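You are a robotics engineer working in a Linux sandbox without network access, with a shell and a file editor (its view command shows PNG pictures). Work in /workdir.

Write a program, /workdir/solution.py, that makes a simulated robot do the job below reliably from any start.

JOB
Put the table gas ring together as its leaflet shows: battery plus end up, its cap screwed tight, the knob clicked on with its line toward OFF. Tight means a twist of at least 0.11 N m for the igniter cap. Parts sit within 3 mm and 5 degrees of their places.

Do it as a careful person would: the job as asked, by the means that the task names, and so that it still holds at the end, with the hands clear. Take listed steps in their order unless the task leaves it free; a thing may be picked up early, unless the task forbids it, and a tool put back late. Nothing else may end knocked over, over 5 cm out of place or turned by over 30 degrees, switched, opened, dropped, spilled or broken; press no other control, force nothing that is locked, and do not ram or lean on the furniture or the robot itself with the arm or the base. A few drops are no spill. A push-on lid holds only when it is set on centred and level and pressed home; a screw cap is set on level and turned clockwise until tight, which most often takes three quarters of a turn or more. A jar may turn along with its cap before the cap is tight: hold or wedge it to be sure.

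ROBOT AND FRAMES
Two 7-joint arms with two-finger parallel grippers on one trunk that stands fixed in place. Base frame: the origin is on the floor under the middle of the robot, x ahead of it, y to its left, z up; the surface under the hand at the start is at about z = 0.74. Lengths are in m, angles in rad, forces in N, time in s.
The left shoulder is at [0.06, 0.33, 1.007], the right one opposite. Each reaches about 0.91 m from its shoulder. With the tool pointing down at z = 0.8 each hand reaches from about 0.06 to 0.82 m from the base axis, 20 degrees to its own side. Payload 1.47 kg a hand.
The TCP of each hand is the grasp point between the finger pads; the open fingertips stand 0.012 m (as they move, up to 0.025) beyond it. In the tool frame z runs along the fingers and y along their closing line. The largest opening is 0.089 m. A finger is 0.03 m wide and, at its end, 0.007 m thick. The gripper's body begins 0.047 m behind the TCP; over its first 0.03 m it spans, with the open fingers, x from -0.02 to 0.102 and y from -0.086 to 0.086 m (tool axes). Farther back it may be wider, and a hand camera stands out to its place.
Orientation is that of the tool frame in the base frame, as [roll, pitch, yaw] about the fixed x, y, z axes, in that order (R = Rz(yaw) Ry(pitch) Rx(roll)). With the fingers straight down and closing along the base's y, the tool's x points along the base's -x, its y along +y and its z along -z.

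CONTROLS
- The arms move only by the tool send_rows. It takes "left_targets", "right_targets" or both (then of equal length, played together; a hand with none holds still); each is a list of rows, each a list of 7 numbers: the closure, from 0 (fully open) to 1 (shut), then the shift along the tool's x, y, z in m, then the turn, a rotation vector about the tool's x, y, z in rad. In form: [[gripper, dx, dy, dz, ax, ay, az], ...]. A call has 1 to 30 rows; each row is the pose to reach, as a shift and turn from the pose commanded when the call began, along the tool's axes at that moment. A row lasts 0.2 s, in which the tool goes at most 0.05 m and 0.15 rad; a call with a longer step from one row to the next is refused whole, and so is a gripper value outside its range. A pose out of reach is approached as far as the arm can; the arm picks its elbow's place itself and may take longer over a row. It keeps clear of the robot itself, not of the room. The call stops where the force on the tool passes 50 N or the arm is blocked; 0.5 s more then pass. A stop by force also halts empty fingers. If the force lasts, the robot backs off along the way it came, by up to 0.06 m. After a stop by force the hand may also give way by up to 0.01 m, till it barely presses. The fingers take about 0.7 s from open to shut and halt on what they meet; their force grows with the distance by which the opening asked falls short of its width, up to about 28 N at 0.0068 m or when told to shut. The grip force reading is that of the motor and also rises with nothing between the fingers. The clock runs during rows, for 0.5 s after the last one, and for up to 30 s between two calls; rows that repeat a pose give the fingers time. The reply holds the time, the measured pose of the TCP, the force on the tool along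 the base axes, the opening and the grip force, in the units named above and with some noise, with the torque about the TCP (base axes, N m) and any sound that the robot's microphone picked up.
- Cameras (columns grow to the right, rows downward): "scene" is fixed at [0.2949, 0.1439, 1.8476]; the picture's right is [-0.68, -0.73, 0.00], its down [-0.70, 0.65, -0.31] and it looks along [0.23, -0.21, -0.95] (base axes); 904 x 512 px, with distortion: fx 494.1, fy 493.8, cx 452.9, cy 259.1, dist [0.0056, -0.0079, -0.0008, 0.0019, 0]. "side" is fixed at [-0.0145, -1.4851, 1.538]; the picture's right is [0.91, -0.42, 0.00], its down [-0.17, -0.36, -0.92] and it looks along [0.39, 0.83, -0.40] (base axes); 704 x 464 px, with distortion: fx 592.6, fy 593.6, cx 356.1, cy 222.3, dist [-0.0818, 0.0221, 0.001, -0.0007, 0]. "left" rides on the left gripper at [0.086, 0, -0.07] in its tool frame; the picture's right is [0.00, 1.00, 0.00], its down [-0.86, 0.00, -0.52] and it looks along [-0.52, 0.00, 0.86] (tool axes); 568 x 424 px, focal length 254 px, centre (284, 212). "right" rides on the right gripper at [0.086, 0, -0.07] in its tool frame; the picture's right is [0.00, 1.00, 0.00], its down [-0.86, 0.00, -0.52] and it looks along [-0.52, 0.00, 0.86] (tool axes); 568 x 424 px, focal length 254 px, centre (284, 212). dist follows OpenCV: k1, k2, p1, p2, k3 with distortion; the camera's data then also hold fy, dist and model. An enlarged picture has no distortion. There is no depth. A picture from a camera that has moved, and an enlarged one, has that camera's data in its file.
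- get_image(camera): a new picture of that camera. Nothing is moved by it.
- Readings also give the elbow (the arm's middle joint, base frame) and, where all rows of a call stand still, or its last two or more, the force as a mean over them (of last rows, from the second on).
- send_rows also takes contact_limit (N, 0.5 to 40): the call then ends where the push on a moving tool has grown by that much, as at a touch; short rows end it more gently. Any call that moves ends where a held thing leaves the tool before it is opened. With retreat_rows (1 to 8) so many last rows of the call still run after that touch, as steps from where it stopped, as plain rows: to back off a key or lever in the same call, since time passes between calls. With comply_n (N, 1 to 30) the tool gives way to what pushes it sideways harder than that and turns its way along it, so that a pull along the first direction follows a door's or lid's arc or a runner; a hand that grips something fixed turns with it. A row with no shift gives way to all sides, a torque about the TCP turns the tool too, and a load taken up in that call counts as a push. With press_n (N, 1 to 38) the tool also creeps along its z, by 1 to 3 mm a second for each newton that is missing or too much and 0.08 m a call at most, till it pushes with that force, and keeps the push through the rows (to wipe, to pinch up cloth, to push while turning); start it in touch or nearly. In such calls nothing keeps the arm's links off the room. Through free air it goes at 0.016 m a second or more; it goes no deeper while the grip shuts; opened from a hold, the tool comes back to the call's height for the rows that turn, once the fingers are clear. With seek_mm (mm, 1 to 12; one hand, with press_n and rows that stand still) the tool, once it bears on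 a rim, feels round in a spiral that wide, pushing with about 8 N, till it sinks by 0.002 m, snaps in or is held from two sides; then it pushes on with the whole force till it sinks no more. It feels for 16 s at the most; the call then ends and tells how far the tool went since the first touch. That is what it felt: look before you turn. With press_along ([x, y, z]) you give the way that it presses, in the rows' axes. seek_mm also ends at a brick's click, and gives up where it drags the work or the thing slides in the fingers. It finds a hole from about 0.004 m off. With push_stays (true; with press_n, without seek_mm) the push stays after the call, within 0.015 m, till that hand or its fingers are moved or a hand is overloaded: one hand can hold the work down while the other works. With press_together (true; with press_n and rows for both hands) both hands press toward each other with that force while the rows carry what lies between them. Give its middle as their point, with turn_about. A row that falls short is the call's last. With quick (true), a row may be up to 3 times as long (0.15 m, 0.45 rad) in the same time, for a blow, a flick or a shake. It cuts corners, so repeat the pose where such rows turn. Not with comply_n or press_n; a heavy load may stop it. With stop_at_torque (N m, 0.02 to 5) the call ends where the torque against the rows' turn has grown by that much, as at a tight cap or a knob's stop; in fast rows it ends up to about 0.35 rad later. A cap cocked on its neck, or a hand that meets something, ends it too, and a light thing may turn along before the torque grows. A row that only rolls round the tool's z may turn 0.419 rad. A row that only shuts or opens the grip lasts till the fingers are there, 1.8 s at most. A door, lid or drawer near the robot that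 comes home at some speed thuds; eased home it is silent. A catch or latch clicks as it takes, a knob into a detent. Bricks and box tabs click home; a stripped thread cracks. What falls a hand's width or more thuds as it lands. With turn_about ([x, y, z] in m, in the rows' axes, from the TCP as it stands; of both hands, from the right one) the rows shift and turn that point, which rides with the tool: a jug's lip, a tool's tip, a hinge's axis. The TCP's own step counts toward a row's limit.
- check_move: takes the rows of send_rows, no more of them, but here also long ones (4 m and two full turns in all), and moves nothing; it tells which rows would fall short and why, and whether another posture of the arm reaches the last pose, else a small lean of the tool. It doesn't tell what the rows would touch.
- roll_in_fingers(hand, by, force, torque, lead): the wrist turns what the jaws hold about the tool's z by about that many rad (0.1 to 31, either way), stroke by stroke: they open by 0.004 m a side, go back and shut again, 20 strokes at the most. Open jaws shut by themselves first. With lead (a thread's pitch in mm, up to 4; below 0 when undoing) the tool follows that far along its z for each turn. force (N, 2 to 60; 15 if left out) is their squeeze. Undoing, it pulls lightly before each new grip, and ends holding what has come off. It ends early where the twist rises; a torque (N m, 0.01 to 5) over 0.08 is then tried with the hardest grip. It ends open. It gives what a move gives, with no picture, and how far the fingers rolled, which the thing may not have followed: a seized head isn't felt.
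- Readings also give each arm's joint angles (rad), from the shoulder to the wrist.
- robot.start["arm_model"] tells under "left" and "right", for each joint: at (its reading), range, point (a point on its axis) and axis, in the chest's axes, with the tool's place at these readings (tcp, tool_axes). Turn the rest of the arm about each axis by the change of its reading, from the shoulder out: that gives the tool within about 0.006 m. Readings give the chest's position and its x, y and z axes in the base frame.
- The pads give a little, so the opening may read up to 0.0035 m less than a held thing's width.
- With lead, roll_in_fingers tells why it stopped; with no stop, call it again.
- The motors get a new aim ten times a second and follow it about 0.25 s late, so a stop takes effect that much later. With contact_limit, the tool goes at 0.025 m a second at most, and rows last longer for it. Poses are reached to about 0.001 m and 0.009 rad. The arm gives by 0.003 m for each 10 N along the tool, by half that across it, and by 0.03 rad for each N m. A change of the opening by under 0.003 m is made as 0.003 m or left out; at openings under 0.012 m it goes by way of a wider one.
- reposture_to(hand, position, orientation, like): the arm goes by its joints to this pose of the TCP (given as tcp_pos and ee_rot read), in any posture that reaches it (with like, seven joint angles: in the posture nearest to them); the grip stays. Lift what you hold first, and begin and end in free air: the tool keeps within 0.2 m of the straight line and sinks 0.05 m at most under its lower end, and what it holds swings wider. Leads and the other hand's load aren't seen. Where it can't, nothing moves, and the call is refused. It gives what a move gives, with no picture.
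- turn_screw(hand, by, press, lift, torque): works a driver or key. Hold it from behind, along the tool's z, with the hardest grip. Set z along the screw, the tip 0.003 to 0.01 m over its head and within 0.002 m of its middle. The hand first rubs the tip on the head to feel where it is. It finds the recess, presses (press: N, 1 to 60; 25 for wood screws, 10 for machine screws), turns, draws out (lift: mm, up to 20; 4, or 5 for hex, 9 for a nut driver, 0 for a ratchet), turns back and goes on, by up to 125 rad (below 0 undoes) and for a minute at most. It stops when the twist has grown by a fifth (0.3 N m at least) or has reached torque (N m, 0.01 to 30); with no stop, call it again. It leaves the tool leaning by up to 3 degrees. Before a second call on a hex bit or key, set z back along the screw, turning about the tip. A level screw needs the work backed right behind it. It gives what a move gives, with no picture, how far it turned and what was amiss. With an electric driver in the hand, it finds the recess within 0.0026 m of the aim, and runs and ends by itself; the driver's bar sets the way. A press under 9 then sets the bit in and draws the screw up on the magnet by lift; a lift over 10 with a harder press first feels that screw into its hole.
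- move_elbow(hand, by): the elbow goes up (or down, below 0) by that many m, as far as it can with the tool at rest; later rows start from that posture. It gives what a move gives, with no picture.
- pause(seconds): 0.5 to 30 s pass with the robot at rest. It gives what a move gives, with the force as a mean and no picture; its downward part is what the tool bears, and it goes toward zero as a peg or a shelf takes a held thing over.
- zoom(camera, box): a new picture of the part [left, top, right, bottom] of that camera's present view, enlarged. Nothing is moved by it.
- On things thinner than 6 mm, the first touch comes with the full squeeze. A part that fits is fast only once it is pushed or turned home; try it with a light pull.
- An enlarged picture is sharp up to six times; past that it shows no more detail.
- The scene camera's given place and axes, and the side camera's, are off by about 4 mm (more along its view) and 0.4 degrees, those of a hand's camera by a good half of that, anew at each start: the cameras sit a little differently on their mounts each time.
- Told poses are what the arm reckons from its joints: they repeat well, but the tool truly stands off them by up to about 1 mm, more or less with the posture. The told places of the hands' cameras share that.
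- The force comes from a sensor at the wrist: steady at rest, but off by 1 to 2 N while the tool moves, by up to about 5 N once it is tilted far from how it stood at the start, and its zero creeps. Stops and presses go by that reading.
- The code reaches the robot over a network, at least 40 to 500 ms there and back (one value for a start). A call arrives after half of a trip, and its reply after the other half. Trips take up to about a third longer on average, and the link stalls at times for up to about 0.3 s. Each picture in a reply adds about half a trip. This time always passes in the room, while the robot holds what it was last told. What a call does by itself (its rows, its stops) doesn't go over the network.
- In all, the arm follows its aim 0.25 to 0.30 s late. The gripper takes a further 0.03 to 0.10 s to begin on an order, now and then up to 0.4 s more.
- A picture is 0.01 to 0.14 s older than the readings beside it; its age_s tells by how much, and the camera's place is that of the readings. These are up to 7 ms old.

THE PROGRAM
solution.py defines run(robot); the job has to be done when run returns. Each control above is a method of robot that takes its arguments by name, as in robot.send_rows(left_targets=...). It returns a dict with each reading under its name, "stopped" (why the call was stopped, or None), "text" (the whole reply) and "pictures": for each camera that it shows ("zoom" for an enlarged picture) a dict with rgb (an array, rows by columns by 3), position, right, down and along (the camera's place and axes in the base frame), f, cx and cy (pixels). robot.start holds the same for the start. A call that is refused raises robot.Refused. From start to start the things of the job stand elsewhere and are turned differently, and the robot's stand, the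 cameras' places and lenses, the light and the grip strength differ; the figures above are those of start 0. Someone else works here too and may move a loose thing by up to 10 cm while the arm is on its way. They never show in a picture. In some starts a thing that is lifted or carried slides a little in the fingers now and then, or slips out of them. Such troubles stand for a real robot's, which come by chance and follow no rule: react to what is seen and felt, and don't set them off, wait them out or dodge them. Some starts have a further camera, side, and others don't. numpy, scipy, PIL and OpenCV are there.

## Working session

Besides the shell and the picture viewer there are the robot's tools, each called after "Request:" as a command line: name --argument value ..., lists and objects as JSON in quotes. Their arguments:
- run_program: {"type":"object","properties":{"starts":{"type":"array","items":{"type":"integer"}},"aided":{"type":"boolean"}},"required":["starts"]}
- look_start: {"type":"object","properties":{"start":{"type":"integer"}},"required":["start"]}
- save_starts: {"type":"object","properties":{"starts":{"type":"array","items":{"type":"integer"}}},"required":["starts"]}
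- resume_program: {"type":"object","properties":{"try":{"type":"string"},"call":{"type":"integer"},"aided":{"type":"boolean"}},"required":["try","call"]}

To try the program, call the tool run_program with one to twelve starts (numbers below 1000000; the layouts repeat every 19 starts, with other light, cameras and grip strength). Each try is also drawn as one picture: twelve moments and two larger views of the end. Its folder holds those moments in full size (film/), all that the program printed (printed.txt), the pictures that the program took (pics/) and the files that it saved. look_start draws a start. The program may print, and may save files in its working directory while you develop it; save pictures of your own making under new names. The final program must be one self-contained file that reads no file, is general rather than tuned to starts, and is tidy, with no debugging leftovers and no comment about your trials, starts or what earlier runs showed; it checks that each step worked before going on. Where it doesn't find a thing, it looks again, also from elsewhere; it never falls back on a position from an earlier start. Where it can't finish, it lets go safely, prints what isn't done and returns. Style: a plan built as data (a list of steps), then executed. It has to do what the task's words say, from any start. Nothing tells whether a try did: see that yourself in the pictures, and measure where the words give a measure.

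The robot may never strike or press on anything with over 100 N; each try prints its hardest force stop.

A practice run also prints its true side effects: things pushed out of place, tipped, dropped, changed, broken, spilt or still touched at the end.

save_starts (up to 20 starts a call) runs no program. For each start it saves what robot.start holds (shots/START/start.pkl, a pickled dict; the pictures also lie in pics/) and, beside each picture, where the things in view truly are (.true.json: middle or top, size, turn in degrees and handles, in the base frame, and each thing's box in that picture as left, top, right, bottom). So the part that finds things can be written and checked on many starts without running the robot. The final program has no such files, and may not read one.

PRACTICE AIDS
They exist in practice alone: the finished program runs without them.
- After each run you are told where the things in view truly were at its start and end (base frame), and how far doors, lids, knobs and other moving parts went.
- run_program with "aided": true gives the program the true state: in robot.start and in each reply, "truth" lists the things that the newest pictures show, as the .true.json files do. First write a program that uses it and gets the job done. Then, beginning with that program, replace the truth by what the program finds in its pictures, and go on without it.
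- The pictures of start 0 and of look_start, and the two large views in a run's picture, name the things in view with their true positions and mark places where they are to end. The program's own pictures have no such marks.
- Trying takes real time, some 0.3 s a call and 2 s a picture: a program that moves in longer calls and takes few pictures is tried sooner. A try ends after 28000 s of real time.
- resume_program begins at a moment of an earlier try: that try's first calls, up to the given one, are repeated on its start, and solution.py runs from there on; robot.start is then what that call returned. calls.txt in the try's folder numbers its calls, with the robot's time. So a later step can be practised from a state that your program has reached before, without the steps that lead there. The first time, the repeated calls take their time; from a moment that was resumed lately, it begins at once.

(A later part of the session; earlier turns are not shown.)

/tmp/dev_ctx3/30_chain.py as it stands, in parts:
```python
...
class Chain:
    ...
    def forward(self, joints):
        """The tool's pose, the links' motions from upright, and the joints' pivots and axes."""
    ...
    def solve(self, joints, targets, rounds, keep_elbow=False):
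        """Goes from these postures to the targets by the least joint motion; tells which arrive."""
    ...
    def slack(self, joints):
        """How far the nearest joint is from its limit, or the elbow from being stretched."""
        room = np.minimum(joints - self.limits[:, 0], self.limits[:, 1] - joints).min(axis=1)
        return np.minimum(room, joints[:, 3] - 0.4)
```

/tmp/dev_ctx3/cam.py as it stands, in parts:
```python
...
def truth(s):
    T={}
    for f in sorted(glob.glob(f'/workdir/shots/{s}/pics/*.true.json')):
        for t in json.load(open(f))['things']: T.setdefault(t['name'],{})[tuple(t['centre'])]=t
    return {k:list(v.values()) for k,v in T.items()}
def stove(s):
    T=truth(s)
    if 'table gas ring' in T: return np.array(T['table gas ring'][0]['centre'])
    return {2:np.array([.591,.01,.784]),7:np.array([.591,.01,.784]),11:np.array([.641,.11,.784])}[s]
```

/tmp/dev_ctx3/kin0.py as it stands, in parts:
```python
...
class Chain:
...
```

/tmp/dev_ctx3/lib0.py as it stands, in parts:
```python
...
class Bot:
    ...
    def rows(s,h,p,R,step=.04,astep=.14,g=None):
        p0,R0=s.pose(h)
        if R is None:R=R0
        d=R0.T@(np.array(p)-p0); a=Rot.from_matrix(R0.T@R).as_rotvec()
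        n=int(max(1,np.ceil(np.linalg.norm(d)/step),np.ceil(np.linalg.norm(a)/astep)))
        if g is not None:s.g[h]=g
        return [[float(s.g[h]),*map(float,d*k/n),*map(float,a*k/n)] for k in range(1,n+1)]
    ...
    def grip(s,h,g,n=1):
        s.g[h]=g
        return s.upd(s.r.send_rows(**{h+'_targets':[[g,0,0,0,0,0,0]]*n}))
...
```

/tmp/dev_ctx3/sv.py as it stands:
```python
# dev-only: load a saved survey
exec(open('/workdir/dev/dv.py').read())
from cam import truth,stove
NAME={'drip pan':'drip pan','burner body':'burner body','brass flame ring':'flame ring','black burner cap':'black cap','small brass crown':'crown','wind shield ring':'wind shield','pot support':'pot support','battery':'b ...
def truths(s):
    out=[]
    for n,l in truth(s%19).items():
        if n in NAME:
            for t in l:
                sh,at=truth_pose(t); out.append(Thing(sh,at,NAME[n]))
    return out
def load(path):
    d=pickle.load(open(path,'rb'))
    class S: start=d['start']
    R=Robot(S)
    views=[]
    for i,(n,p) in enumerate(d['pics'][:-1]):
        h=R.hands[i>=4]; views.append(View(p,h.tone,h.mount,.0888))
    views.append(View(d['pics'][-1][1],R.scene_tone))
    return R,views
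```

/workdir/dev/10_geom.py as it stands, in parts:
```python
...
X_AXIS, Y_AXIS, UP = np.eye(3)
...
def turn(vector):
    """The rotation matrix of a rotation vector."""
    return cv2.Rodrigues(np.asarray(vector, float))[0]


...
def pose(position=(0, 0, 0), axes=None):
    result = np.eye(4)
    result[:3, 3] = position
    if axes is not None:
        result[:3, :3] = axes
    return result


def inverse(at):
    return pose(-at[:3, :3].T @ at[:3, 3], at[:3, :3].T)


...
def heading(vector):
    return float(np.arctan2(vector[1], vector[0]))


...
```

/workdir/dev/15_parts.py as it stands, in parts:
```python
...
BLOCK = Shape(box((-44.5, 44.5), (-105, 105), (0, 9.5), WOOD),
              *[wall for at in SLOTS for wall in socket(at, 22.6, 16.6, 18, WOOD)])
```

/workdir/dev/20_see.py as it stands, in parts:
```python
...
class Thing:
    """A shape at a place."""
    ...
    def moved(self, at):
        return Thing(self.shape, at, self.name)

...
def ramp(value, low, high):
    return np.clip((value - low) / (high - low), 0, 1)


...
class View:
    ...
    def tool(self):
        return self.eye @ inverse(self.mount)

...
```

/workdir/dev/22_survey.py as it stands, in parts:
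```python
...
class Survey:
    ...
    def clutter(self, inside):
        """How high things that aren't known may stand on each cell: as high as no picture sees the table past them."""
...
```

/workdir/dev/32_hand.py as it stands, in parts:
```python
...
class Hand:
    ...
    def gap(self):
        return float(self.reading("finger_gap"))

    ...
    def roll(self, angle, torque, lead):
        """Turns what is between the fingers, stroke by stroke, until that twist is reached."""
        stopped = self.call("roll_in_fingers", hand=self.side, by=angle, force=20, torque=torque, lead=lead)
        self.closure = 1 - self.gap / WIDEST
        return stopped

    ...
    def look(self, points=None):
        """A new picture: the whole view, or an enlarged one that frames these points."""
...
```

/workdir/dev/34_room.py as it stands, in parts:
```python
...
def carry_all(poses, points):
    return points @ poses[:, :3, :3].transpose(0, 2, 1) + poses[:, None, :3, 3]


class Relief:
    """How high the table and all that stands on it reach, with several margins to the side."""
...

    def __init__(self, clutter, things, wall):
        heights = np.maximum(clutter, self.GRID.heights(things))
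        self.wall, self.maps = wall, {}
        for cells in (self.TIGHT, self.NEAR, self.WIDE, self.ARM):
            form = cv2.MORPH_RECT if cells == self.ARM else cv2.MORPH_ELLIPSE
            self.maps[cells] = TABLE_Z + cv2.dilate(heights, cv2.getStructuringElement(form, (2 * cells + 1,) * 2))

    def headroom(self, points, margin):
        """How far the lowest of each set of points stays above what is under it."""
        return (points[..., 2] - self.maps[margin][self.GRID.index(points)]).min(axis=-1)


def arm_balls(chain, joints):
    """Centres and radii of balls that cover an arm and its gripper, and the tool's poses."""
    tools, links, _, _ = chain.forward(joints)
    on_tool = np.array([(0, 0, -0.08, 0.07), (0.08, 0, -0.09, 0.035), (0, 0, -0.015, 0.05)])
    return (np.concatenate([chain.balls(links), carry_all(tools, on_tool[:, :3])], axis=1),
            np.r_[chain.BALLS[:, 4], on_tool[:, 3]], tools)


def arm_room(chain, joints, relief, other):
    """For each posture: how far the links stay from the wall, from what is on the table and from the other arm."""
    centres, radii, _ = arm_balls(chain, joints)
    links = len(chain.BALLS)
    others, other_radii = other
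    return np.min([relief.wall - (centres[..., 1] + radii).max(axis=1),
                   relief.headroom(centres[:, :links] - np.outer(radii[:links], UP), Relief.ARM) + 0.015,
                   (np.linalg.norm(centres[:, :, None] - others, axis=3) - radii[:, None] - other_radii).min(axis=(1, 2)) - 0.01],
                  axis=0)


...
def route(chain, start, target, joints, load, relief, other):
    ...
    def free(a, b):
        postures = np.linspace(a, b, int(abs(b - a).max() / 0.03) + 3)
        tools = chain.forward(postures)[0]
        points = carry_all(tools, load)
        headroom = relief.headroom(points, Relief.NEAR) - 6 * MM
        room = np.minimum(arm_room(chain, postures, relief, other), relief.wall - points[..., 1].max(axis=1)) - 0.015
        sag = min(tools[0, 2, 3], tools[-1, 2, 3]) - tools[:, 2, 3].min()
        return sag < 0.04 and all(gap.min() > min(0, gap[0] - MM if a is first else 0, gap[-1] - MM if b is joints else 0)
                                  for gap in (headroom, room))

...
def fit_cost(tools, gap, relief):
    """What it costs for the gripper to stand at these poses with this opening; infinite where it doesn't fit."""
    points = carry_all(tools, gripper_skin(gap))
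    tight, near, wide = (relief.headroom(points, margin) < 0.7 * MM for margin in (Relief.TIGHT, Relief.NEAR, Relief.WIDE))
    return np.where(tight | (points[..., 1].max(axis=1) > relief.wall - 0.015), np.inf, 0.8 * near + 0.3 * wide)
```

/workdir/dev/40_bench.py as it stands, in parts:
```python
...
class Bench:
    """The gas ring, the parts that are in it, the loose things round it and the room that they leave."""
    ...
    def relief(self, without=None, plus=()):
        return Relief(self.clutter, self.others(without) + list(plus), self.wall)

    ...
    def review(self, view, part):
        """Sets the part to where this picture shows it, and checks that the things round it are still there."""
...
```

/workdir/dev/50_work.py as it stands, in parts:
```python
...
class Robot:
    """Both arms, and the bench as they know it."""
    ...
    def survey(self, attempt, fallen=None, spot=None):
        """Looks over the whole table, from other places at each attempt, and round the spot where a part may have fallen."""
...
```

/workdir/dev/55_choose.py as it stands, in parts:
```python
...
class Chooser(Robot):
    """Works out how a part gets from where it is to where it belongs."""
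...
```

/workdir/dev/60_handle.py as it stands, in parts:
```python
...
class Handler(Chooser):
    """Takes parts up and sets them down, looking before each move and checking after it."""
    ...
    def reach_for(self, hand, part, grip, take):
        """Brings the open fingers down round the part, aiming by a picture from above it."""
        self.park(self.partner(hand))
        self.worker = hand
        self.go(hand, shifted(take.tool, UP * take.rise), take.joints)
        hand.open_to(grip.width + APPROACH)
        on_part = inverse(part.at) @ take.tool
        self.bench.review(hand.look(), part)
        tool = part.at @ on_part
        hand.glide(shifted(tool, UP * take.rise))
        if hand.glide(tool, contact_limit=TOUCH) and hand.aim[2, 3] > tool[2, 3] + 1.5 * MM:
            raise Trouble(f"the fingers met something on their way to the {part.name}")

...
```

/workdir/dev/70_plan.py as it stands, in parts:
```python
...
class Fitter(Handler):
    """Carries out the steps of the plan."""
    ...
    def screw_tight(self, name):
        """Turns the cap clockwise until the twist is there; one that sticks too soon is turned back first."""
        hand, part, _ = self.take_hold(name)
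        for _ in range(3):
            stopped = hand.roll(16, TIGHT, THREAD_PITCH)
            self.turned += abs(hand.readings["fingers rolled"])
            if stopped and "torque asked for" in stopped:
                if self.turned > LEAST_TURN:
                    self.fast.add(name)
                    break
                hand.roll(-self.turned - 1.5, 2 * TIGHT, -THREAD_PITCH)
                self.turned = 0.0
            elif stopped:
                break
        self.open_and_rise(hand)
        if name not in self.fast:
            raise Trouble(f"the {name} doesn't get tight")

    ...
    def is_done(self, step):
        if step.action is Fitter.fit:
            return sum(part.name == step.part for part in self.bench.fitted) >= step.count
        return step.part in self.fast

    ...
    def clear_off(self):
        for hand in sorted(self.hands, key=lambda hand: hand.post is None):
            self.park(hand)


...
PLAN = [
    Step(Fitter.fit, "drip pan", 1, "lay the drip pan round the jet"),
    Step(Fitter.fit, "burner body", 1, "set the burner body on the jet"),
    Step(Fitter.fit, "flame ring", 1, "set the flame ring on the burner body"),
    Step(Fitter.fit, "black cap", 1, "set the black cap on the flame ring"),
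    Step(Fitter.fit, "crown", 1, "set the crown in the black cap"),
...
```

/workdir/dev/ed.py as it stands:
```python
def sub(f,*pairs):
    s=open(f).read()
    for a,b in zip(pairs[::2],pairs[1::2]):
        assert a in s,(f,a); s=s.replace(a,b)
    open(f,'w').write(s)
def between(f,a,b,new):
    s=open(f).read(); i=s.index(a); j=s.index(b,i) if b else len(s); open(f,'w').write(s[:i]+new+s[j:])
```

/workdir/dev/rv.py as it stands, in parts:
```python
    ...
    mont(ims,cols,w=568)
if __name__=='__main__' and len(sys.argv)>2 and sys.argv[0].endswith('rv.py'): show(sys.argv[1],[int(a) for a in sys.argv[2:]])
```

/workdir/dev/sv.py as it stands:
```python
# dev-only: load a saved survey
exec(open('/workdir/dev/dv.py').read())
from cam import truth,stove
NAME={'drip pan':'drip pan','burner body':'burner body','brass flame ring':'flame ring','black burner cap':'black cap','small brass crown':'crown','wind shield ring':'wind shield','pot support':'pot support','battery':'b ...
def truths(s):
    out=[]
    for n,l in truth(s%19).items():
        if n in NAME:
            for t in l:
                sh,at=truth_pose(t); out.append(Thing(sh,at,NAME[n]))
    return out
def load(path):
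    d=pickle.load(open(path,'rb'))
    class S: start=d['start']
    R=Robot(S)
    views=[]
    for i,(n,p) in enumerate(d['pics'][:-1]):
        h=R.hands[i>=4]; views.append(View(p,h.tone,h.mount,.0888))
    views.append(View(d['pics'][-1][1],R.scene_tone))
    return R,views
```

View /workdir/tmp/m.png

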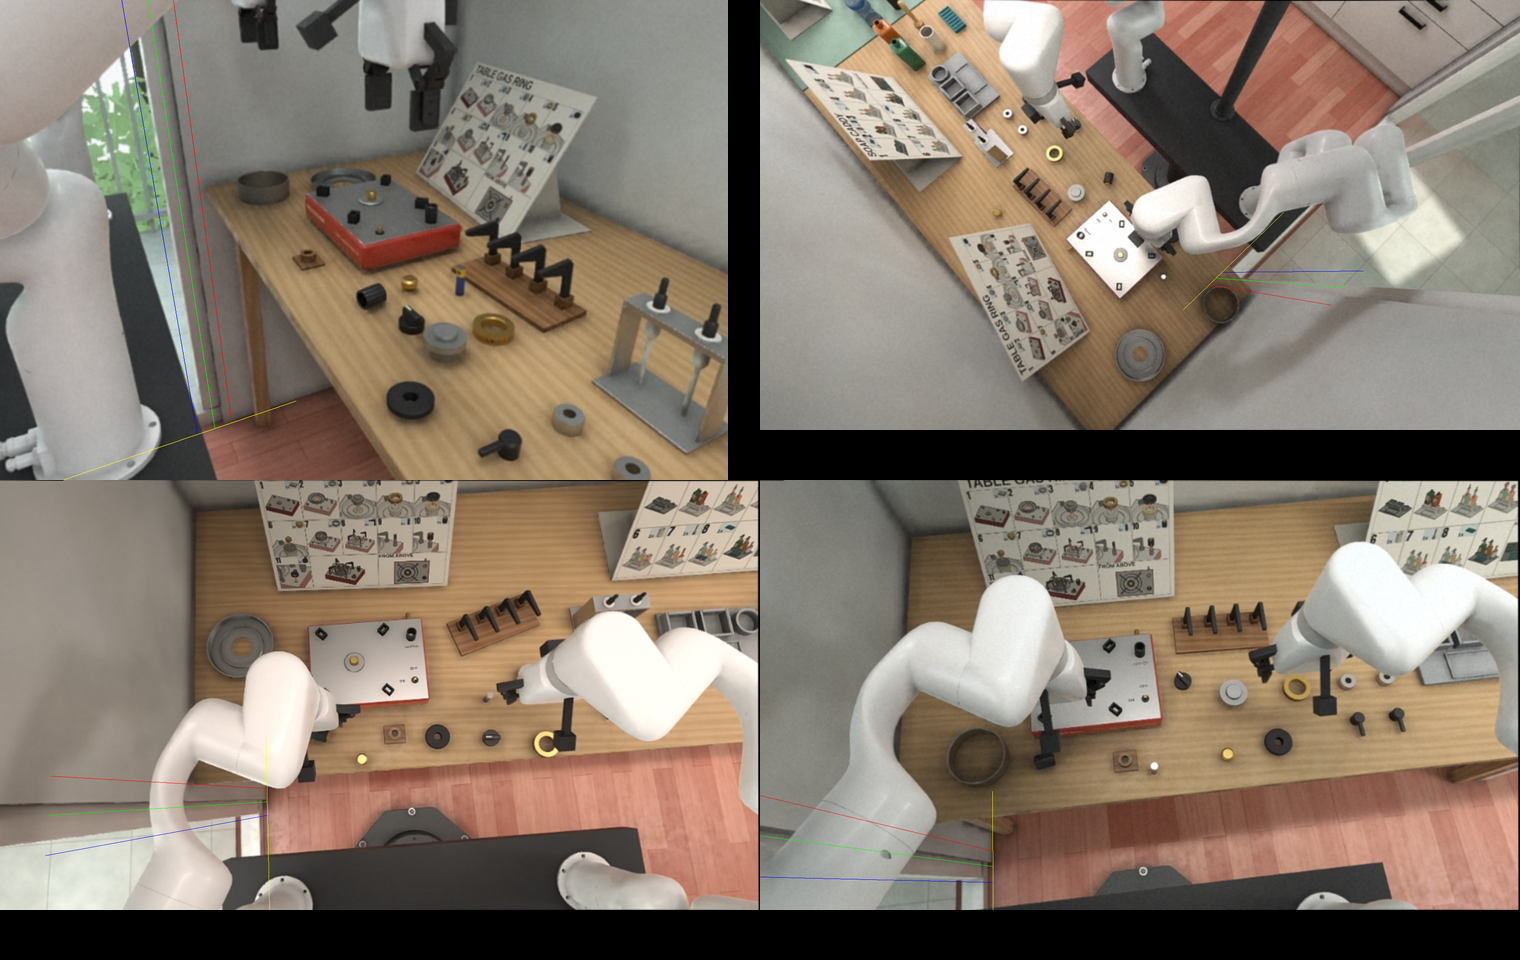

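```bash
cd /workdir && cp -r dev /tmp/dev_ctx4 && python3 - <<'E'
exec(open('dev/ed.py').read())
between('dev/30_chain.py','    BALLS = np.array([','        (4, -0.025, 0.04, 0.52','''    BALLS = np.array([
        (2, 0.0, 0.0, 0.2, 0.052), (2, 0.053, 0.0, 0.293, 0.055), (3, 0.053, 0.085, 0.293, 0.05),
        (3, -0.025, 0.072, 0.36, 0.05), (3, -0.025, 0.0, 0.37, 0.052), (3, -0.025, 0.0, 0.46, 0.05),
''')
E
python3 - <<'E'
import sys; sys.path.insert(0,'/workdir/dev')
from cam import *
for s in (0,5):
    for k,v in truth(s).items():
        t=v[0]; print(s,k,len(v),{a:b for a,b in t.items() if a not in('name','box')})
E
cat dev/fake.py; ls runs/016_start0 runs/016_start2; grep -v '^\[[0-9]*\]   ' runs/016_start0/log.txt | cut -c1-220
```

```text
0 drip pan 1 {'centre': [0.674, 0.287, 0.748], 'size': [0.16, 0.16, 0.017], 'yaw': -119.0, 'tilt': 0, 'foot_top_z': [0.74, 0.757]}
0 burner body 1 {'centre': [0.626, -0.274, 0.758], 'size': [0.058, 0.058, 0.037], 'yaw': 4.0, 'tilt': 0, 'foot_top_z': [0.74, 0.777]}
0 brass flame ring 1 {'centre': [0.57, -0.183, 0.747], 'size': [0.058, 0.058, 0.015], 'yaw': 82.0, 'tilt': 0, 'foot_top_z': [0.74, 0.755]}
0 black burner cap 1 {'centre': [0.502, -0.346, 0.747], 'size': [0.057, 0.057, 0.015], 'yaw': -84.0, 'tilt': 0, 'foot_top_z': [0.74, 0.755]}
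0 small brass crown 1 {'centre': [0.836, -0.347, 0.751], 'size': [0.027, 0.027, 0.022], 'yaw': 23.0, 'tilt': 0, 'foot_top_z': [0.74, 0.762]}
0 wind shield ring 1 {'centre': [0.478, 0.303, 0.76], 'size': [0.116, 0.116, 0.04], 'yaw': -15.0, 'tilt': 0, 'foot_top_z': [0.74, 0.78]}
0 pot support 4 {'centre': [0.725, -0.184, 0.789], 'size': [0.067, 0.008, 0.08], 'yaw': -3.0, 'tilt': 3, 'foot_top_z': [0.747, 0.831]}
0 battery 1 {'centre': [0.46, -0.25, 0.765], 'size': [0.014, 0.014, 0.05], 'yaw': 121.0, 'tilt': 0, 'foot_top_z': [0.74, 0.79]}
0 igniter cap 1 {'centre': [0.524, 0.191, 0.755], 'size': [0.031, 0.03, 0.041], 'yaw': -109.0, 'tilt': 89, 'foot_top_z': [0.74, 0.77]}
0 gas knob 1 {'centre': [0.444, -0.145, 0.754], 'size': [0.038, 0.037, 0.028], 'yaw': -164.0, 'tilt': 0, 'foot_top_z': [0.74, 0.768]}
0 wooden cell stand 1 {'centre': [0.465, -0.04, 0.75], 'size': [0.05, 0.044, 0.02], 'yaw': -90.0, 'tilt': 0, 'foot_top_z': [0.74, 0.76]}
0 pump head 1 {'centre': [0.486, -0.535, 0.751], 'size': [0.025, 0.052, 0.023], 'yaw': -90.0, 'tilt': 0, 'foot_top_z': [0.74, 0.763]}
0 table gas ring 1 {'centre': [0.641, 0.01, 0.784], 'size': [0.27, 0.222, 0.088], 'yaw': -90.0, 'tilt': 0, 'foot_top_z': [0.74, 0.828]}
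5 drip pan 1 {'centre': [0.656, 0.412, 0.748], 'size': [0.16, 0.16, 0.017], 'yaw': -89.0, 'tilt': 0, 'foot_top_z': [0.74, 0.757]}
5 burner body 1 {'centre': [0.524, -0.266, 0.758], 'size': [0.058, 0.058, 0.037], 'yaw': 138.0, 'tilt': 0, 'foot_top_z': [0.74, 0.777]}
5 brass flame ring 1 {'centre': [0.365, -0.285, 0.747], 'size': [0.058, 0.058, 0.015], 'yaw': -140.0, 'tilt': 0, 'foot_top_z': [0.74, 0.755]}
5 black burner cap 1 {'centre': [0.401, -0.038, 0.747], 'size': [0.057, 0.057, 0.015], 'yaw': 107.0, 'tilt': 0, 'foot_top_z': [0.74, 0.755]}
5 small brass crown 1 {'centre': [0.362, 0.139, 0.751], 'size': [0.027, 0.027, 0.022], 'yaw': -150.0, 'tilt': 0, 'foot_top_z': [0.74, 0.762]}
5 wind shield ring 1 {'centre': [0.444, 0.409, 0.76], 'size': [0.116, 0.116, 0.04], 'yaw': 158.0, 'tilt': 0, 'foot_top_z': [0.74, 0.78]}
5 pot support 4 {'centre': [0.637, -0.129, 0.789], 'size': [0.067, 0.008, 0.08], 'yaw': 18.0, 'tilt': 3, 'foot_top_z': [0.747, 0.831]}
5 battery 1 {'centre': [0.481, -0.162, 0.765], 'size': [0.014, 0.014, 0.05], 'yaw': 141.0, 'tilt': 0, 'foot_top_z': [0.74, 0.79]}
5 igniter cap 1 {'centre': [0.426, 0.231, 0.755], 'size': [0.031, 0.03, 0.041], 'yaw': -19.0, 'tilt': 89, 'foot_top_z': [0.74, 0.77]}
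5 gas knob 1 {'centre': [0.389, -0.161, 0.754], 'size': [0.038, 0.037, 0.028], 'yaw': -5.0, 'tilt': 0, 'foot_top_z': [0.74, 0.768]}
5 wooden cell stand 1 {'centre': [0.415, 0.06, 0.75], 'size': [0.05, 0.044, 0.02], 'yaw': -90.0, 'tilt': 0, 'foot_top_z': [0.74, 0.76]}
5 table gas ring 1 {'centre': [0.591, 0.11, 0.784], 'size': [0.27, 0.222, 0.088], 'yaw': -90.0, 'tilt': 0, 'foot_top_z': [0.74, 0.828]}
5 wooden drying block 1 {'centre': [0.666, -0.201, 0.754], 'size': [0.21, 0.09, 0.028], 'yaw': -72.0, 'tilt': 0, 'foot_top_z': [0.74, 0.768]}
# dev-only stand-in for the robot: kinematics only, start pictures
class Fake:
    class Refused(Exception): pass
    def __init__(s,n):
        s.start=pickle.load(open(f'/workdir/shots/{n}/start.pkl','rb')); s.n=0; s.t=0; s.q={h:np.array(s.start[h+'_joint angles']) for h in('left','right')}
    def reposture_to(s,hand,position,orientation,like):
        s.n+=1; s.t+=abs(s.q[hand]-like).max()/.55+1; s.q[hand]=np.array(like); return {'stopped':None,hand+'_tcp_pos':position,hand+'_ee_rot':orientation,hand+'_joint angles':like}
    def send_rows(s,**k):
        h='left' if 'left_targets' in k else 'right'; return {'stopped':None,h+'_finger_gap':.089*(1-k[h+'_targets'][-1][0])}
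    def get_image(s,camera): return {'pictures':{camera:s.start['pictures'][camera]}}
runs/016_start0:
bench1.pkl
bench2.pkl
bench3.pkl
calls.txt
film
film.png
log.txt
pics
printed.txt
rec.pkl
solution.py
start.pkl
stock1.pkl
stock2.pkl
stock3.pkl

runs/016_start2:
bench1.pkl
bench2.pkl
bench3.pkl
bench4.pkl
bench5.pkl
calls.txt
film
film.png
log.txt
pics
printed.txt
rec.pkl
solution.py
start.pkl
stock1.pkl
stock2.pkl
stock3.pkl
stock4.pkl
stock5.pkl
[44] STOCK missing [] 17 s fitted 0 flame r [570, -184, 747] 1.00; knob [443, -146, 754] 1.00; black c [502, -347, 747] 1.00; igniter [525, 190, 755] 0.00; crown [835, -347, 751] 1.00; drip pa [674, 286, 749] 1.00; pot s
[44] LEG drip pan left 1.4 tilt 10 w 0.004 final [630.  40. 795.] 1 s
[101] LEG burner body right 0.1 tilt 0 w 0.058 final [630.  40. 800.] 1 s
[142] LEG flame ring right 1.0 tilt 0 w 0.058 final [630.  40. 830.] 1 s
[164] TROUBLE the flame ring slipped out of the fingers
[213] STOCK missing [] 32 s fitted 2 knob [443, -146, 753] 1.00; igniter [524, 190, 755] 0.00; black c [502, -347, 747] 1.00; battery [460, -251, 765] 1.00; pot sup [716, -340, 787] 1.00; pot sup [723, -185, 788] 1.00; c
[213] LEG flame ring right 9.9 tilt 59 w 0.058 station [ 561. -221.  769.] 17 s
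[258] TROUBLE the flame ring can't be set down as it is held
[323] STOCK missing [] 36 s fitted 2 knob [443, -146, 754] 1.00; battery [460, -251, 765] 1.00; black c [502, -347, 747] 1.00; igniter [523, 190, 755] 0.00; pot sup [721, -237, 787] 1.00; pot sup [724, -185, 788] 1.00; p
[323] LEG flame ring right 1.1 tilt 0 w 0.058 final [629.  39. 830.] 1 s
[388] LEG black cap right 1.3 tilt 0 w 0.057 final [629.  39. 840.] 0 s
[432] LEG crown right 2.9 tilt 15 w 0.0268 final [629.  39. 844.] 1 s
[474] LEG wind shield left 1.8 tilt 0 w 0.004 final [629.  39. 798.] 1 s
[524] LEG pot support right 1.8 tilt 17 w 0.008 final [701. 111. 795.] 2 s
[566] LEG pot support right 1.2 tilt 17 w 0.008 final [701. -32. 795.] 1 s
[607] LEG pot support right 0.6 tilt 2 w 0.008 final [558. -32. 795.] 1 s
[650] LEG pot support right 0.4 tilt 2 w 0.008 final [558. 111. 795.] 0 s
[690] LEG battery right 0.6 tilt 0 w 0.014199999999999999 final [681. -95. 796.] 1 s
[728] LEG igniter cap left 4.9 tilt 44 w 0.0304 final [681. -95. 818.] 0 s
[754] REFUSED reposture_to it found no way there; nothing moved {'position': [0.667, -0.098, 0.93], 'like': [0.765, 0.746, 0.0, 1.285, -0.91, 0.873, -1.589], 'orientation': [-3.142, 0.785, -2.88]} from ([0.5137, 0.1955, 
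[754] TROUBLE the left arm refused: it found no way there; nothing moved
[754] REFUSED reposture_to it found no way there; nothing moved {'position': [0.63, 0.059, 0.925], 'like': [0.472, 0.296, -0.024, 2.01, -0.74, 0.311, -0.586], 'orientation': [-2.506, 0.02, -1.681]} from ([0.5137, 0.1955,
[754] TROUBLE the left arm refused: it found no way there; nothing moved
[852] LEG knob left 0.7 tilt 0 w 0.012 final [577. -95. 799.] 1 s
```

```bash
cd /workdir && cat > dev/fake.py <<'E'
# dev-only: kinematic stand-in for the robot; vision is replaced by the truth
exec(open('/workdir/dev/sv.py').read())
class Fake:
    class Refused(Exception): pass
    def __init__(s,n):
        s.start=pickle.load(open(f'/workdir/shots/{n}/start.pkl','rb')); s.t=0; s.q={h:np.array(s.start[h+'_joint angles']) for h in('left','right')}; s.gap={h:.0888 for h in s.q}; s.width=0; s.worst=1
    def state(s,h):
        ch=s.F.hands[h=='right'].chain; T=ch.forward(s.q[h][None])[0][0]
        c,r,_=arm_balls(ch,s.q[h][None]); s.worst=min(s.worst,(s.wall+.06*(c[0,:,0]+r<s.front-.06)-c[0,:,1]-r).min())
        return {'stopped':None,'text':'snap','fingers rolled':12,h+'_tcp_pos':T[:3,3],h+'_ee_rot':Rotation.from_matrix(T[:3,:3]).as_euler('xyz'),h+'_joint angles':s.q[h],h+'_finger_gap':s.gap[h]}
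    def reposture_to(s,hand,position,orientation,like):
        s.t+=abs(s.q[hand]-like).max()/.55+1; s.q[hand]=np.array(like); return s.state(hand)
    def send_rows(s,**k):
        h='left' if 'left_targets' in k else 'right'; H=s.F.hands[h=='right']; rows=k[h+'_targets']; s.t+=.2*len(rows)+.7
        for r in rows:
            q,ok=H.chain.solve(s.q[h][None],(H.aim@pose(r[1:4],turn(r[4:])))[None],6); s.q[h]=q[0]
        if not ok[0] or H.chain.slack(q)[0]<0: s.notes.append('ROWSHORT')
        s.gap[h]=s.width if rows[-1][0]==1 else .089*(1-rows[-1][0]); return s.state(h)
    def roll_in_fingers(s,hand,**k): return {**s.state(hand),'stopped':'torque asked for'}
    def get_image(s,camera): return {'pictures':{camera:s.start['pictures'][camera]}}
Hand.look=lambda s,*a:None
Bench.review=lambda *a:None
Bench.take_stock=lambda *a:None
Bench.register=lambda *a:False
Handler.measure_held=lambda s,hand,target:target
def _confirm(s,hand,part): s.bench.loose.remove(part); s.bench.fitted.append(part)
Handler.confirm=_confirm
_shut=Handler.shut_on
def shut_on(s,hand,part,grip): s.robot.width=grip.width; _shut(s,hand,part,grip)
Handler.shut_on=shut_on
_choose=Chooser.choose
def choose(s,name):
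    l=_choose(s,name); s.robot.notes.append(f"{name.split()[-1][:4]}{'' if l.goal.final else '*'}:{l.hand.side[0]}{l.cost:.1f}/{int(np.degrees(np.arccos(-l.take.tool[2,2].clip(-1,1))))}"); return l
Chooser.choose=choose
_turn=Robot.turn_camera
def turn_camera(s,hand,*a):
    r=_turn(s,hand,*a)
    if not r: s.robot.notes.append(f'(nocam {hand.side[0]})')
    return r
Robot.turn_camera=turn_camera
_at0,_,_clutter0,_=pickle.load(open('/workdir/runs/016_start0/bench1.pkl','rb'))
def setup(n):
    r=Fake(n); r.notes=[]; F=r.F=Fitter(r); B=F.bench; S=stove(n); r.front,r.wall=S[0]-.261,S[1]+.42
    B.stove=B.stove.moved(pose([S[0]-.011,S[1]+.03,.74])); B.loose=[t for t in truths(n) if t.name!='gas ring']
    sup=[t for t in B.loose if t.name=='pot support']
    if not any(t.name=='block' for t in B.loose) and len(sup)==4:
        ax=turn(UP*heading(sup[0].at[:3,0])); B.loose.append(Thing(BLOCK,pose(np.mean([t.at[:3,3] for t in sup],0)-ax@(.023,0,.0095),ax),'block'))
    d=np.round((B.stove.at[:2,3]-_at0[:2,3])/.002).astype(int); c=_clutter0.copy(); c[Relief.GRID.x<.15]=0
    B.clutter=np.roll(c,d,(0,1)); B.clutter[Relief.GRID.x<r.front]=0; B.clutter[np.ix_(Relief.GRID.x < 0.15, abs(Relief.GRID.y) < 0.42)] = 0.28
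    return r,F
def play(r,F,plan=PLAN):
    for step in plan:
        try:
            if not F.is_done(step): step.action(F,step.part)
        except Trouble as e:
            r.notes.append(f'!!{step.part}: {e}')
            for h in F.hands: h.held=None
if __name__=='__main__' and sys.argv[0].endswith('fake.py'):
    for n in map(int,sys.argv[1:]):
        t0=time.time(); r,F=setup(n); F.survey(0); play(r,F); F.clear_off()
        print(n,f'{time.time()-t0:.0f}s t{r.t:.0f} wall{F.bench.wall-r.wall:.3f} room{r.worst:.3f}',' '.join(r.notes),flush=True)
E
(OMP_NUM_THREADS=1 OPENBLAS_NUM_THREADS=1 python3 dev/fake.py 0 1 2 3 4 5 6 7 8 9 > tmp/f1.txt 2>&1 & OMP_NUM_THREADS=1 OPENBLAS_NUM_THREADS=1 python3 dev/fake.py 10 11 12 13 14 15 16 17 18 > tmp/f2.txt 2>&1; wait); cat tmp/f1.txt tmp/f2.txt | cut -c1-420
```

```text
Traceback (most recent call last):
  File "/workdir/dev/fake.py", line 60, in <module>
    t0=time.time(); r,F=setup(n); F.survey(0); play(r,F); F.clear_off()
                                  ~~~~~~~~^^^
  File "/workdir/dev/50_work.py", line 100, in survey
    self.park(self.partner(hand))
    ~~~~~~~~~^^^^^^^^^^^^^^^^^^^^
  File "/workdir/dev/50_work.py", line 60, in park
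    self.go(hand, *self.rests[hand])
    ~~~~~~~^^^^^^^^^^^^^^^^^^^^^^^^^
  File "/workdir/dev/50_work.py", line 56, in go
    self.follow(hand, self.way(hand, target, joints))
    ~~~~~~~~~~~^^^^^^^^^^^^^^^^^^^^^^^^^^^^^^^^^^^^^^
  File "/workdir/dev/50_work.py", line 49, in follow
    raise Trouble(f"the {hand.side} hand has no free way")
Trouble: the left hand has no free way
10 25s t552 wall-0.004 room0.047 pan:l1.4/10 !!drip pan: the left hand has no free way body:l0.1/0 ring:r1.1/0 cap:l1.1/0 crow:r1.1/0 shie:r1.9/0 supp:l1.1/18 supp:r0.6/3 supp:r0.3/3 supp:r0.4/3 batt:r0.4/0 cap:r4.1/45 knob:l0.9/0
Traceback (most recent call last):
  File "/workdir/dev/fake.py", line 60, in <module>
    t0=time.time(); r,F=setup(n); F.survey(0); play(r,F); F.clear_off()
                                               ~~~~^^^^^
  File "/workdir/dev/fake.py", line 54, in play
    if not F.is_done(step): step.action(F,step.part)
                            ~~~~~~~~~~~^^^^^^^^^^^^^
  File "/workdir/dev/70_plan.py", line 33, in screw_tight
    hand, part, _ = self.take_hold(name)
                    ~~~~~~~~~~~~~~^^^^^^
  File "/workdir/dev/60_handle.py", line 173, in take_hold
    kind, part = KINDS[name], next(thing for thing in self.bench.fitted if thing.name == name)
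                              ~~~~^^^^^^^^^^^^^^^^^^^^^^^^^^^^^^^^^^^^^^^^^^^^^^^^^^^^^^^^^^^^
StopIteration
```

```bash
cd /workdir && cat > tmp/o3.py <<'E'
exec(open('dev/sv.py').read())
for s in range(19):
    S=pickle.load(open(f'shots/{s}/start.pkl','rb')); st=stove(s)
    ch=Chain(S['arm_model']['left'],pose(S['chest position'],np.transpose(S['chest axes'])))
    c,r,_=arm_balls(ch,np.array(S['left_joint angles'])[None]); i=(c[0,:,1]+r).argmax()
    print(s,st[:2],'ball',i,'x-front %.3f y-wall %.3f'%(c[0,i,0]-st[0]+.261,c[0,i,1]+r[i]-st[1]-.42),np.array(S['left_joint angles'])[:4])
S=pickle.load(open(f'shots/2/start.pkl','rb')); ch=Chain(S['arm_model']['left'],pose(S['chest position'],np.transpose(S['chest axes'])))
c,r,_=arm_balls(ch,np.array([[-0.209,0.215,0.346,1.501,0.712,1.297,0.557]])); print(np.c_[c[0,:,0]-.33,c[0,:,1]+r-.43,c[0,:,2]][:9])
E
python3 tmp/o3.py; grep -n "blocked" -B4 runs/016_start2/log.txt | cut -c1-200 | head -30
```

```text
0 [0.641 0.01 ] ball 2 x-front -0.257 y-wall 0.012 [ 0.789 -0.154 -0.072  1.885]
1 [0.591 0.06 ] ball 2 x-front -0.209 y-wall -0.038 [ 0.471 -0.101  0.038  2.039]
2 [0.591 0.01 ] ball 2 x-front -0.218 y-wall 0.014 [ 0.639 -0.176  0.047  1.826]
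3 [0.591 0.06 ] ball 2 x-front -0.206 y-wall -0.041 [ 0.482 -0.091  0.047  1.904]
4 [0.541 0.01 ] ball 2 x-front -0.129 y-wall -0.001 [0.391 0.021 0.094 1.871]
5 [0.591 0.11 ] ball 2 x-front -0.277 y-wall -0.023 [ 0.663 -0.379 -0.281  2.199]
6 [0.541 0.11 ] ball 2 x-front -0.174 y-wall -0.027 [ 1.072 -0.291 -0.571  2.073]
7 [0.591 0.01 ] ball 2 x-front -0.229 y-wall 0.041 [ 0.82  -0.262 -0.154  1.918]
8 [0.591 0.11 ] ball 2 x-front -0.219 y-wall -0.062 [ 0.834 -0.178 -0.332  2.002]
9 [0.591 0.01 ] ball 2 x-front -0.198 y-wall 0.003 [ 0.429 -0.061  0.113  1.93 ]
10 [0.541 0.06 ] ball 2 x-front -0.162 y-wall -0.016 [ 0.89  -0.154 -0.384  2.082]
11 [0.641 0.11 ] ball 2 x-front -0.289 y-wall -0.003 [ 1.063 -0.45  -0.391  2.051]
12 [0.541 0.11 ] ball 2 x-front -0.199 y-wall -0.037 [ 0.819 -0.354 -0.187  2.056]
13 [0.491 0.11 ] ball 2 x-front -0.130 y-wall -0.060 [ 0.696 -0.197 -0.23   2.121]
14 [0.591 0.06 ] ball 2 x-front -0.242 y-wall -0.000 [ 0.682 -0.244 -0.244  2.176]
15 [0.491 0.06 ] ball 2 x-front -0.129 y-wall -0.018 [ 0.737 -0.241 -0.07   1.995]
16 [0.641 0.16 ] ball 2 x-front -0.294 y-wall -0.098 [ 0.693 -0.255 -0.243  2.033]
17 [0.541 0.01 ] ball 2 x-front -0.141 y-wall -0.001 [ 0.468 -0.038  0.094  1.859]
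18 [0.591 0.11 ] ball 2 x-front -0.269 y-wall -0.029 [ 0.667 -0.346 -0.276  2.222]
[[-0.228 -0.039  1.202]
 [-0.157 -0.039  1.283]
 [-0.147  0.04   1.276]
 [-0.072  0.022  1.345]
 [-0.072 -0.049  1.349]
 [ 0.017 -0.063  1.337]
 [ 0.076 -0.057  1.301]
 [ 0.125 -0.046  1.275]
 [ 0.189 -0.046  1.268]]
398-[463]   #273 send r [ 682.8 -359.3  879.7] F [-0.3  0.1 -0.7] g 8.1  
399-[466]   #274 repo r [643.2 -22.  933.4] F [ 0.  -0.3 -0.8] g 8.1  
400-[468]   #275 repo l [ 299.5  279.9 1169.9] F [ 0.  -0.3 -0.5] g 12.7  
401-[470]   #276 repo l [ 537.3  114.4 1223.9] F [ 0.4  0.1 -0.4] g 12.7  
402:[473]   #277 repo l [ 615.   124.2 1143.9] F [ 0.5  1.4 -0.5] g 12.7  stopped (left hand): the arm was blocked (forearm on something outside)
403:[473] TROUBLE the left hand was stopped: stopped (left hand): the arm was blocked (forearm on something outside); the commanded pose is now the measured one
--
452-[590]   #332 repo r [ 555.1 -215.8  891.1] F [-0.1 -0.5 -0.8] g 8.1  
453-[592]   #333 repo r [643.  -22.2 933.9] F [-0.1  0.3 -0.8] g 8.1  
454-[594]   #334 repo l [ 299.8  279.5 1169.9] F [ 0.   0.1 -1.1] g 88.8  
455-[596]   #335 repo l [ 537.   112.8 1224.7] F [ 0.5  0.3 -0.3] g 88.8  
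456:[599]   #336 repo l [ 618.8  119.7 1145.8] F [ 0.8  0.7 -0.7] g 88.8  stopped (left hand): the arm was blocked (forearm on something outside)
457:[599] TROUBLE the left hand was stopped: stopped (left hand): the arm was blocked (forearm on something outside); the commanded pose is now the measured one
```

```bash
cd /workdir && cat > tmp/o4.py <<'E'
exec(open('dev/fake.py').read())
NEW=Chain.BALLS.copy(); OLD=NEW.copy()
OLD[:6]=[(2, 0.0, 0.0, 0.2, 0.06), (2, 0.053, -0.02, 0.293, 0.06), (3, 0.053, -0.09, 0.293, 0.055),(3, 0.0, -0.07, 0.36, 0.055), (3, -0.025, 0.0, 0.42, 0.05), (3, -0.025, 0.0, 0.47, 0.048)]
for n in (0,2,4):
    Chain.BALLS=OLD; r,F=setup(n); Q=[]
    _st=r.state
    def st(h):
        if h=='left': Q.append(r.q[h].copy())
        return _st(h)
    r.state=st
    F.survey(0); play(r,F,PLAN[:6])
    Chain.BALLS=NEW; ch=Chain(r.start['arm_model']['left'],pose(r.start['chest position'],np.transpose(r.start['chest axes'])))
    c,rad,_=arm_balls(ch,np.array(Q))
    for b in (2,3):
        P=np.c_[c[:,b,0]-r.front,c[:,b,1]+rad[b]-r.wall,c[:,b,2]]; P=np.unique(P.round(2),axis=0); print(n,b,P[P[:,1]>.01].tolist())
E
python3 tmp/o4.py
```

```text
0 2 [[-0.33, 0.02, 1.31], [-0.28, 0.03, 1.3], [-0.26, 0.03, 1.3], [-0.15, 0.02, 1.26]]
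0 3 []
2 2 [[-0.29, 0.02, 1.31], [-0.25, 0.02, 1.31], [-0.19, 0.03, 1.29], [-0.13, 0.02, 1.27]]
2 3 []
4 2 [[-0.25, 0.02, 1.31], [-0.23, 0.02, 1.31], [-0.15, 0.03, 1.3]]
4 3 []
```

```bash
cd /workdir && python3 - <<'E'
exec(open('dev/ed.py').read())
sub('dev/34_room.py','''    def __init__(self, clutter, things, wall):
        heights = np.maximum(clutter, self.GRID.heights(things))
        self.wall, self.maps = wall, {}''','''    def __init__(self, clutter, things, front, wall):
        heights = np.maximum(clutter, self.GRID.heights(things))
        self.front, self.wall, self.maps = front, wall, {}''',
'''.min(axis=-1)


def arm_balls''','''.min(axis=-1)

    def from_wall(self, centres, radii=0.0):
        """How far each set of balls stays from the wall at the table's left end, which has a doorway before the table."""
        recess = 0.048 * ramp(self.front - centres[..., 0] - radii, 0.04, 0.08)
        return (self.wall + recess - centres[..., 1] - radii).min(axis=-1)


def arm_balls''',
'relief.wall - (centres[..., 1] + radii).max(axis=1),','relief.from_wall(centres, radii),',
'relief.wall - points[..., 1].max(axis=1))','relief.from_wall(points))',
'(points[..., 1].max(axis=1) > relief.wall - 0.015)','(relief.from_wall(points) < 0.015)')
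sub('dev/40_bench.py','list(plus), self.wall)','list(plus), self.front, self.wall)')
sub('dev/fake.py','''            for h in F.hands: h.held=None''','''            return''')
E
cat > tmp/par.sh <<'E'
#!/bin/bash
# usage: par.sh script "args1" "args2"
export OMP_NUM_THREADS=1 OPENBLAS_NUM_THREADS=1
python3 $1 $2 > tmp/f1.txt 2>&1 & python3 $1 $3 > tmp/f2.txt 2>&1; wait; cat tmp/f1.txt tmp/f2.txt | cut -c1-420
E
chmod +x tmp/par.sh; tmp/par.sh dev/fake.py "0 1 2 3 4 5 6 7 8 9" "10 11 12 13 14 15 16 17 18"
```

```text
Traceback (most recent call last):
  File "/workdir/dev/fake.py", line 60, in <module>
    t0=time.time(); r,F=setup(n); F.survey(0); play(r,F); F.clear_off()
                                                          ~~~~~~~~~~~^^
  File "/workdir/dev/70_plan.py", line 107, in clear_off
    self.park(hand)
    ~~~~~~~~~^^^^^^
  File "/workdir/dev/50_work.py", line 60, in park
    self.go(hand, *self.rests[hand])
    ~~~~~~~^^^^^^^^^^^^^^^^^^^^^^^^^
  File "/workdir/dev/50_work.py", line 56, in go
    self.follow(hand, self.way(hand, target, joints))
    ~~~~~~~~~~~^^^^^^^^^^^^^^^^^^^^^^^^^^^^^^^^^^^^^^
  File "/workdir/dev/50_work.py", line 49, in follow
    raise Trouble(f"the {hand.side} hand has no free way")
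Trouble: the left hand has no free way
10 26s t550 wall-0.004 room0.025 pan:l1.4/10 body:l0.1/0 ring:r1.1/0 cap:l1.0/0 crow:r1.1/0 shie:r1.9/15 supp:l1.1/18 supp:r0.6/3 supp:r0.3/3 supp:r0.4/3 batt:r0.4/0 cap:r4.1/45 knob:l0.9/0
11 108s t432 wall0.000 room0.044 pan:l1.3/10 body:r4.2/44 ring:r1.8/14 cap:r2.3/15 crow:l0.9/0 shie:l1.4/0 supp:l1.1/18 supp:l2.3/32 supp:r3.1/32 supp:r0.8/3 batt:l1.2/14 cap*:l4.7/14 !!igniter cap: the igniter cap can't be set down as it is held
12 24s t495 wall0.006 room0.063 pan:l1.3/10 body:l0.1/0 ring:l1.0/0 cap:r1.1/0 crow:r1.7/0 shie:l1.9/15 supp:l0.4/3 supp:l0.4/3 supp:r0.3/3 supp:r0.4/3 batt:r0.4/0 cap:r3.5/45 knob:l0.7/0
13 68s t408 wall-0.012 room0.069 pan:l1.8/10 body:l0.3/0 ring:r1.7/0 cap:r1.3/0 crow:r0.9/0 shie:l1.8/0 supp:l0.4/3 supp:l0.4/3 supp:r0.6/3 supp:r0.3/3 batt:r0.5/0 cap*:l4.5/14 !!igniter cap: the igniter cap can't be set down as it is held
14 9s t225 wall-0.004 room0.037 pan:l1.4/10 body:l0.1/0 ring:r1.2/0 cap:r1.0/0 crow:r0.9/0 shie:l3.0/15 !!wind shield: the left hand has no free way
15 3s t39 wall-0.010 room0.060 pan:l1.4/10 !!drip pan: the left hand has no free way
16 18s t546 wall-0.002 room0.060 pan:l1.4/10 body:l0.5/0 ring:r3.3/29 cap:l1.0/0 crow:r4.1/29 shie:l1.3/0 supp:l1.1/18 supp:l1.3/18 supp:l2.3/32 supp:r0.5/3 batt:l0.6/0 cap:r3.5/45 knob:r0.8/0
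17 42s t443 wall-0.008 room0.032 pan:r1.4/10 body:l0.2/0 ring:l1.3/0 cap:r1.6/0 crow:r1.2/0 shie:l2.4/0 supp:r0.6/3 supp:r0.4/3 supp:r0.4/3 supp:r0.4/3 batt:r0.3/0 cap*:l4.2/14 !!igniter cap: the igniter cap can't be set down as it is held
18 16s t540 wall0.000 room0.046 pan:l1.3/10 body:l0.1/0 ring:r1.6/0 cap:l1.1/0 crow:r1.9/14 shie:l1.4/0 supp:l1.5/18 supp:l2.3/32 supp:r2.6/32 supp:r0.6/3 batt:r0.2/0 cap:l3.6/45 knob:l0.6/0
```

```bash
cd /workdir && python3 - <<'E'
exec(open('dev/ed.py').read())
sub('dev/60_handle.py','''        on_part = inverse(part.at) @ take.tool
        self.bench.review(hand.look(), part)
        tool = part.at @ on_part
''','''        part.at = take.tool @ inverse(grip.tool)
        self.bench.review(hand.look(), part)
        tool = part.at @ grip.tool
''')
sub('dev/fake.py','''        t0=time.time(); r,F=setup(n); F.survey(0); play(r,F); F.clear_off()''','''        t0=time.time(); r,F=setup(n)
        try: F.survey(0); play(r,F); F.clear_off()
        except Trouble as e: r.notes.append(f'!!!{e}')''')
E
cat > tmp/o5.py <<'E'
exec(open('dev/fake.py').read())
_route=route
def route(chain,start,target,joints,load,relief,other):
    w=_route(chain,start,target,joints,load,relief,other)
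    if w is None:
        Q=np.linspace(start,joints,9); c,rad,T=arm_balls(chain,Q); P=carry_all(T,load)
        print('from',start,'to',joints,'\n tcp',T[0,:3,3],T[-1,:3,3],'\n wall',relief.from_wall(c,rad),(c[...,1]+rad).argmax(1),'\n room',arm_room(chain,Q,relief,other),'\n loadwall',relief.from_wall(P),'\n head',relief.headroom(P,Relief.NEAR))
    return w
for n in map(int,sys.argv[1:]):
    r,F=setup(n); print('START',n)
    try: F.survey(0); play(r,F,PLAN[:6])
    except Trouble as e: print(e)
E
tmp/par.sh tmp/o5.py "0 2" "14 15"
```

```text
START 0
from [ 1.166  0.172 -1.014  2.258  0.204  0.802  0.54 ] to [0.559 0.656 0.    1.356 0.    1.129 0.035] 
 tcp [0.506 0.255 0.861] [ 0.602 -0.008  0.884] 
 wall [0.056 0.078 0.093 0.107 0.118 0.126 0.128 0.108 0.087] [2 2 2 2 2 2 2 2 2] 
 room [0.056 0.078 0.093 0.107 0.118 0.126 0.122 0.108 0.087] 
 loadwall [0.061 0.083 0.111 0.144 0.179 0.217 0.254 0.29  0.324] 
 head [ 0.075  0.083  0.064  0.069  0.025  0.024 -0.031 -0.031  0.035]
START 2
START 14
from [-0.001 -0.245  0.001  2.609 -0.222  0.977  2.499] to [ 0.554  0.304  0.     1.9   -0.293  1.034  2.025] 
 tcp [0.364 0.366 0.86 ] [0.525 0.101 0.884] 
 wall [0.037 0.053 0.063 0.069 0.079 0.09  0.107 0.124 0.13 ] [2 2 2 2 2 2 2 2 2] 
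 room [0.037 0.053 0.063 0.069 0.079 0.09  0.107 0.124 0.13 ] 
 loadwall [0.01  0.037 0.068 0.096 0.126 0.161 0.201 0.241 0.284] 
 head [ 0.075  0.082  0.088  0.093  0.096  0.027  0.027 -0.027  0.035]
START 15
from [-1.174 -0.996  0.5    2.164  0.436  1.882 -1.685] to [ 0.602  0.412 -0.5    1.83   0.094  1.091 -2.282] 
 tcp [0.3  0.35 1.13] [0.573 0.269 0.869] 
 wall [ 0.05   0.031 -0.013 -0.044 -0.054 -0.04  -0.003  0.03   0.077] [14 14  8  8  8  8  8  2  2] 
 room [ 0.05   0.031 -0.013 -0.044 -0.054 -0.04  -0.003  0.03   0.077] 
 loadwall [0.059 0.04  0.017 0.006 0.007 0.025 0.056 0.101 0.141] 
 head [0.338 0.352 0.388 0.329 0.331 0.268 0.219 0.148 0.108]
```

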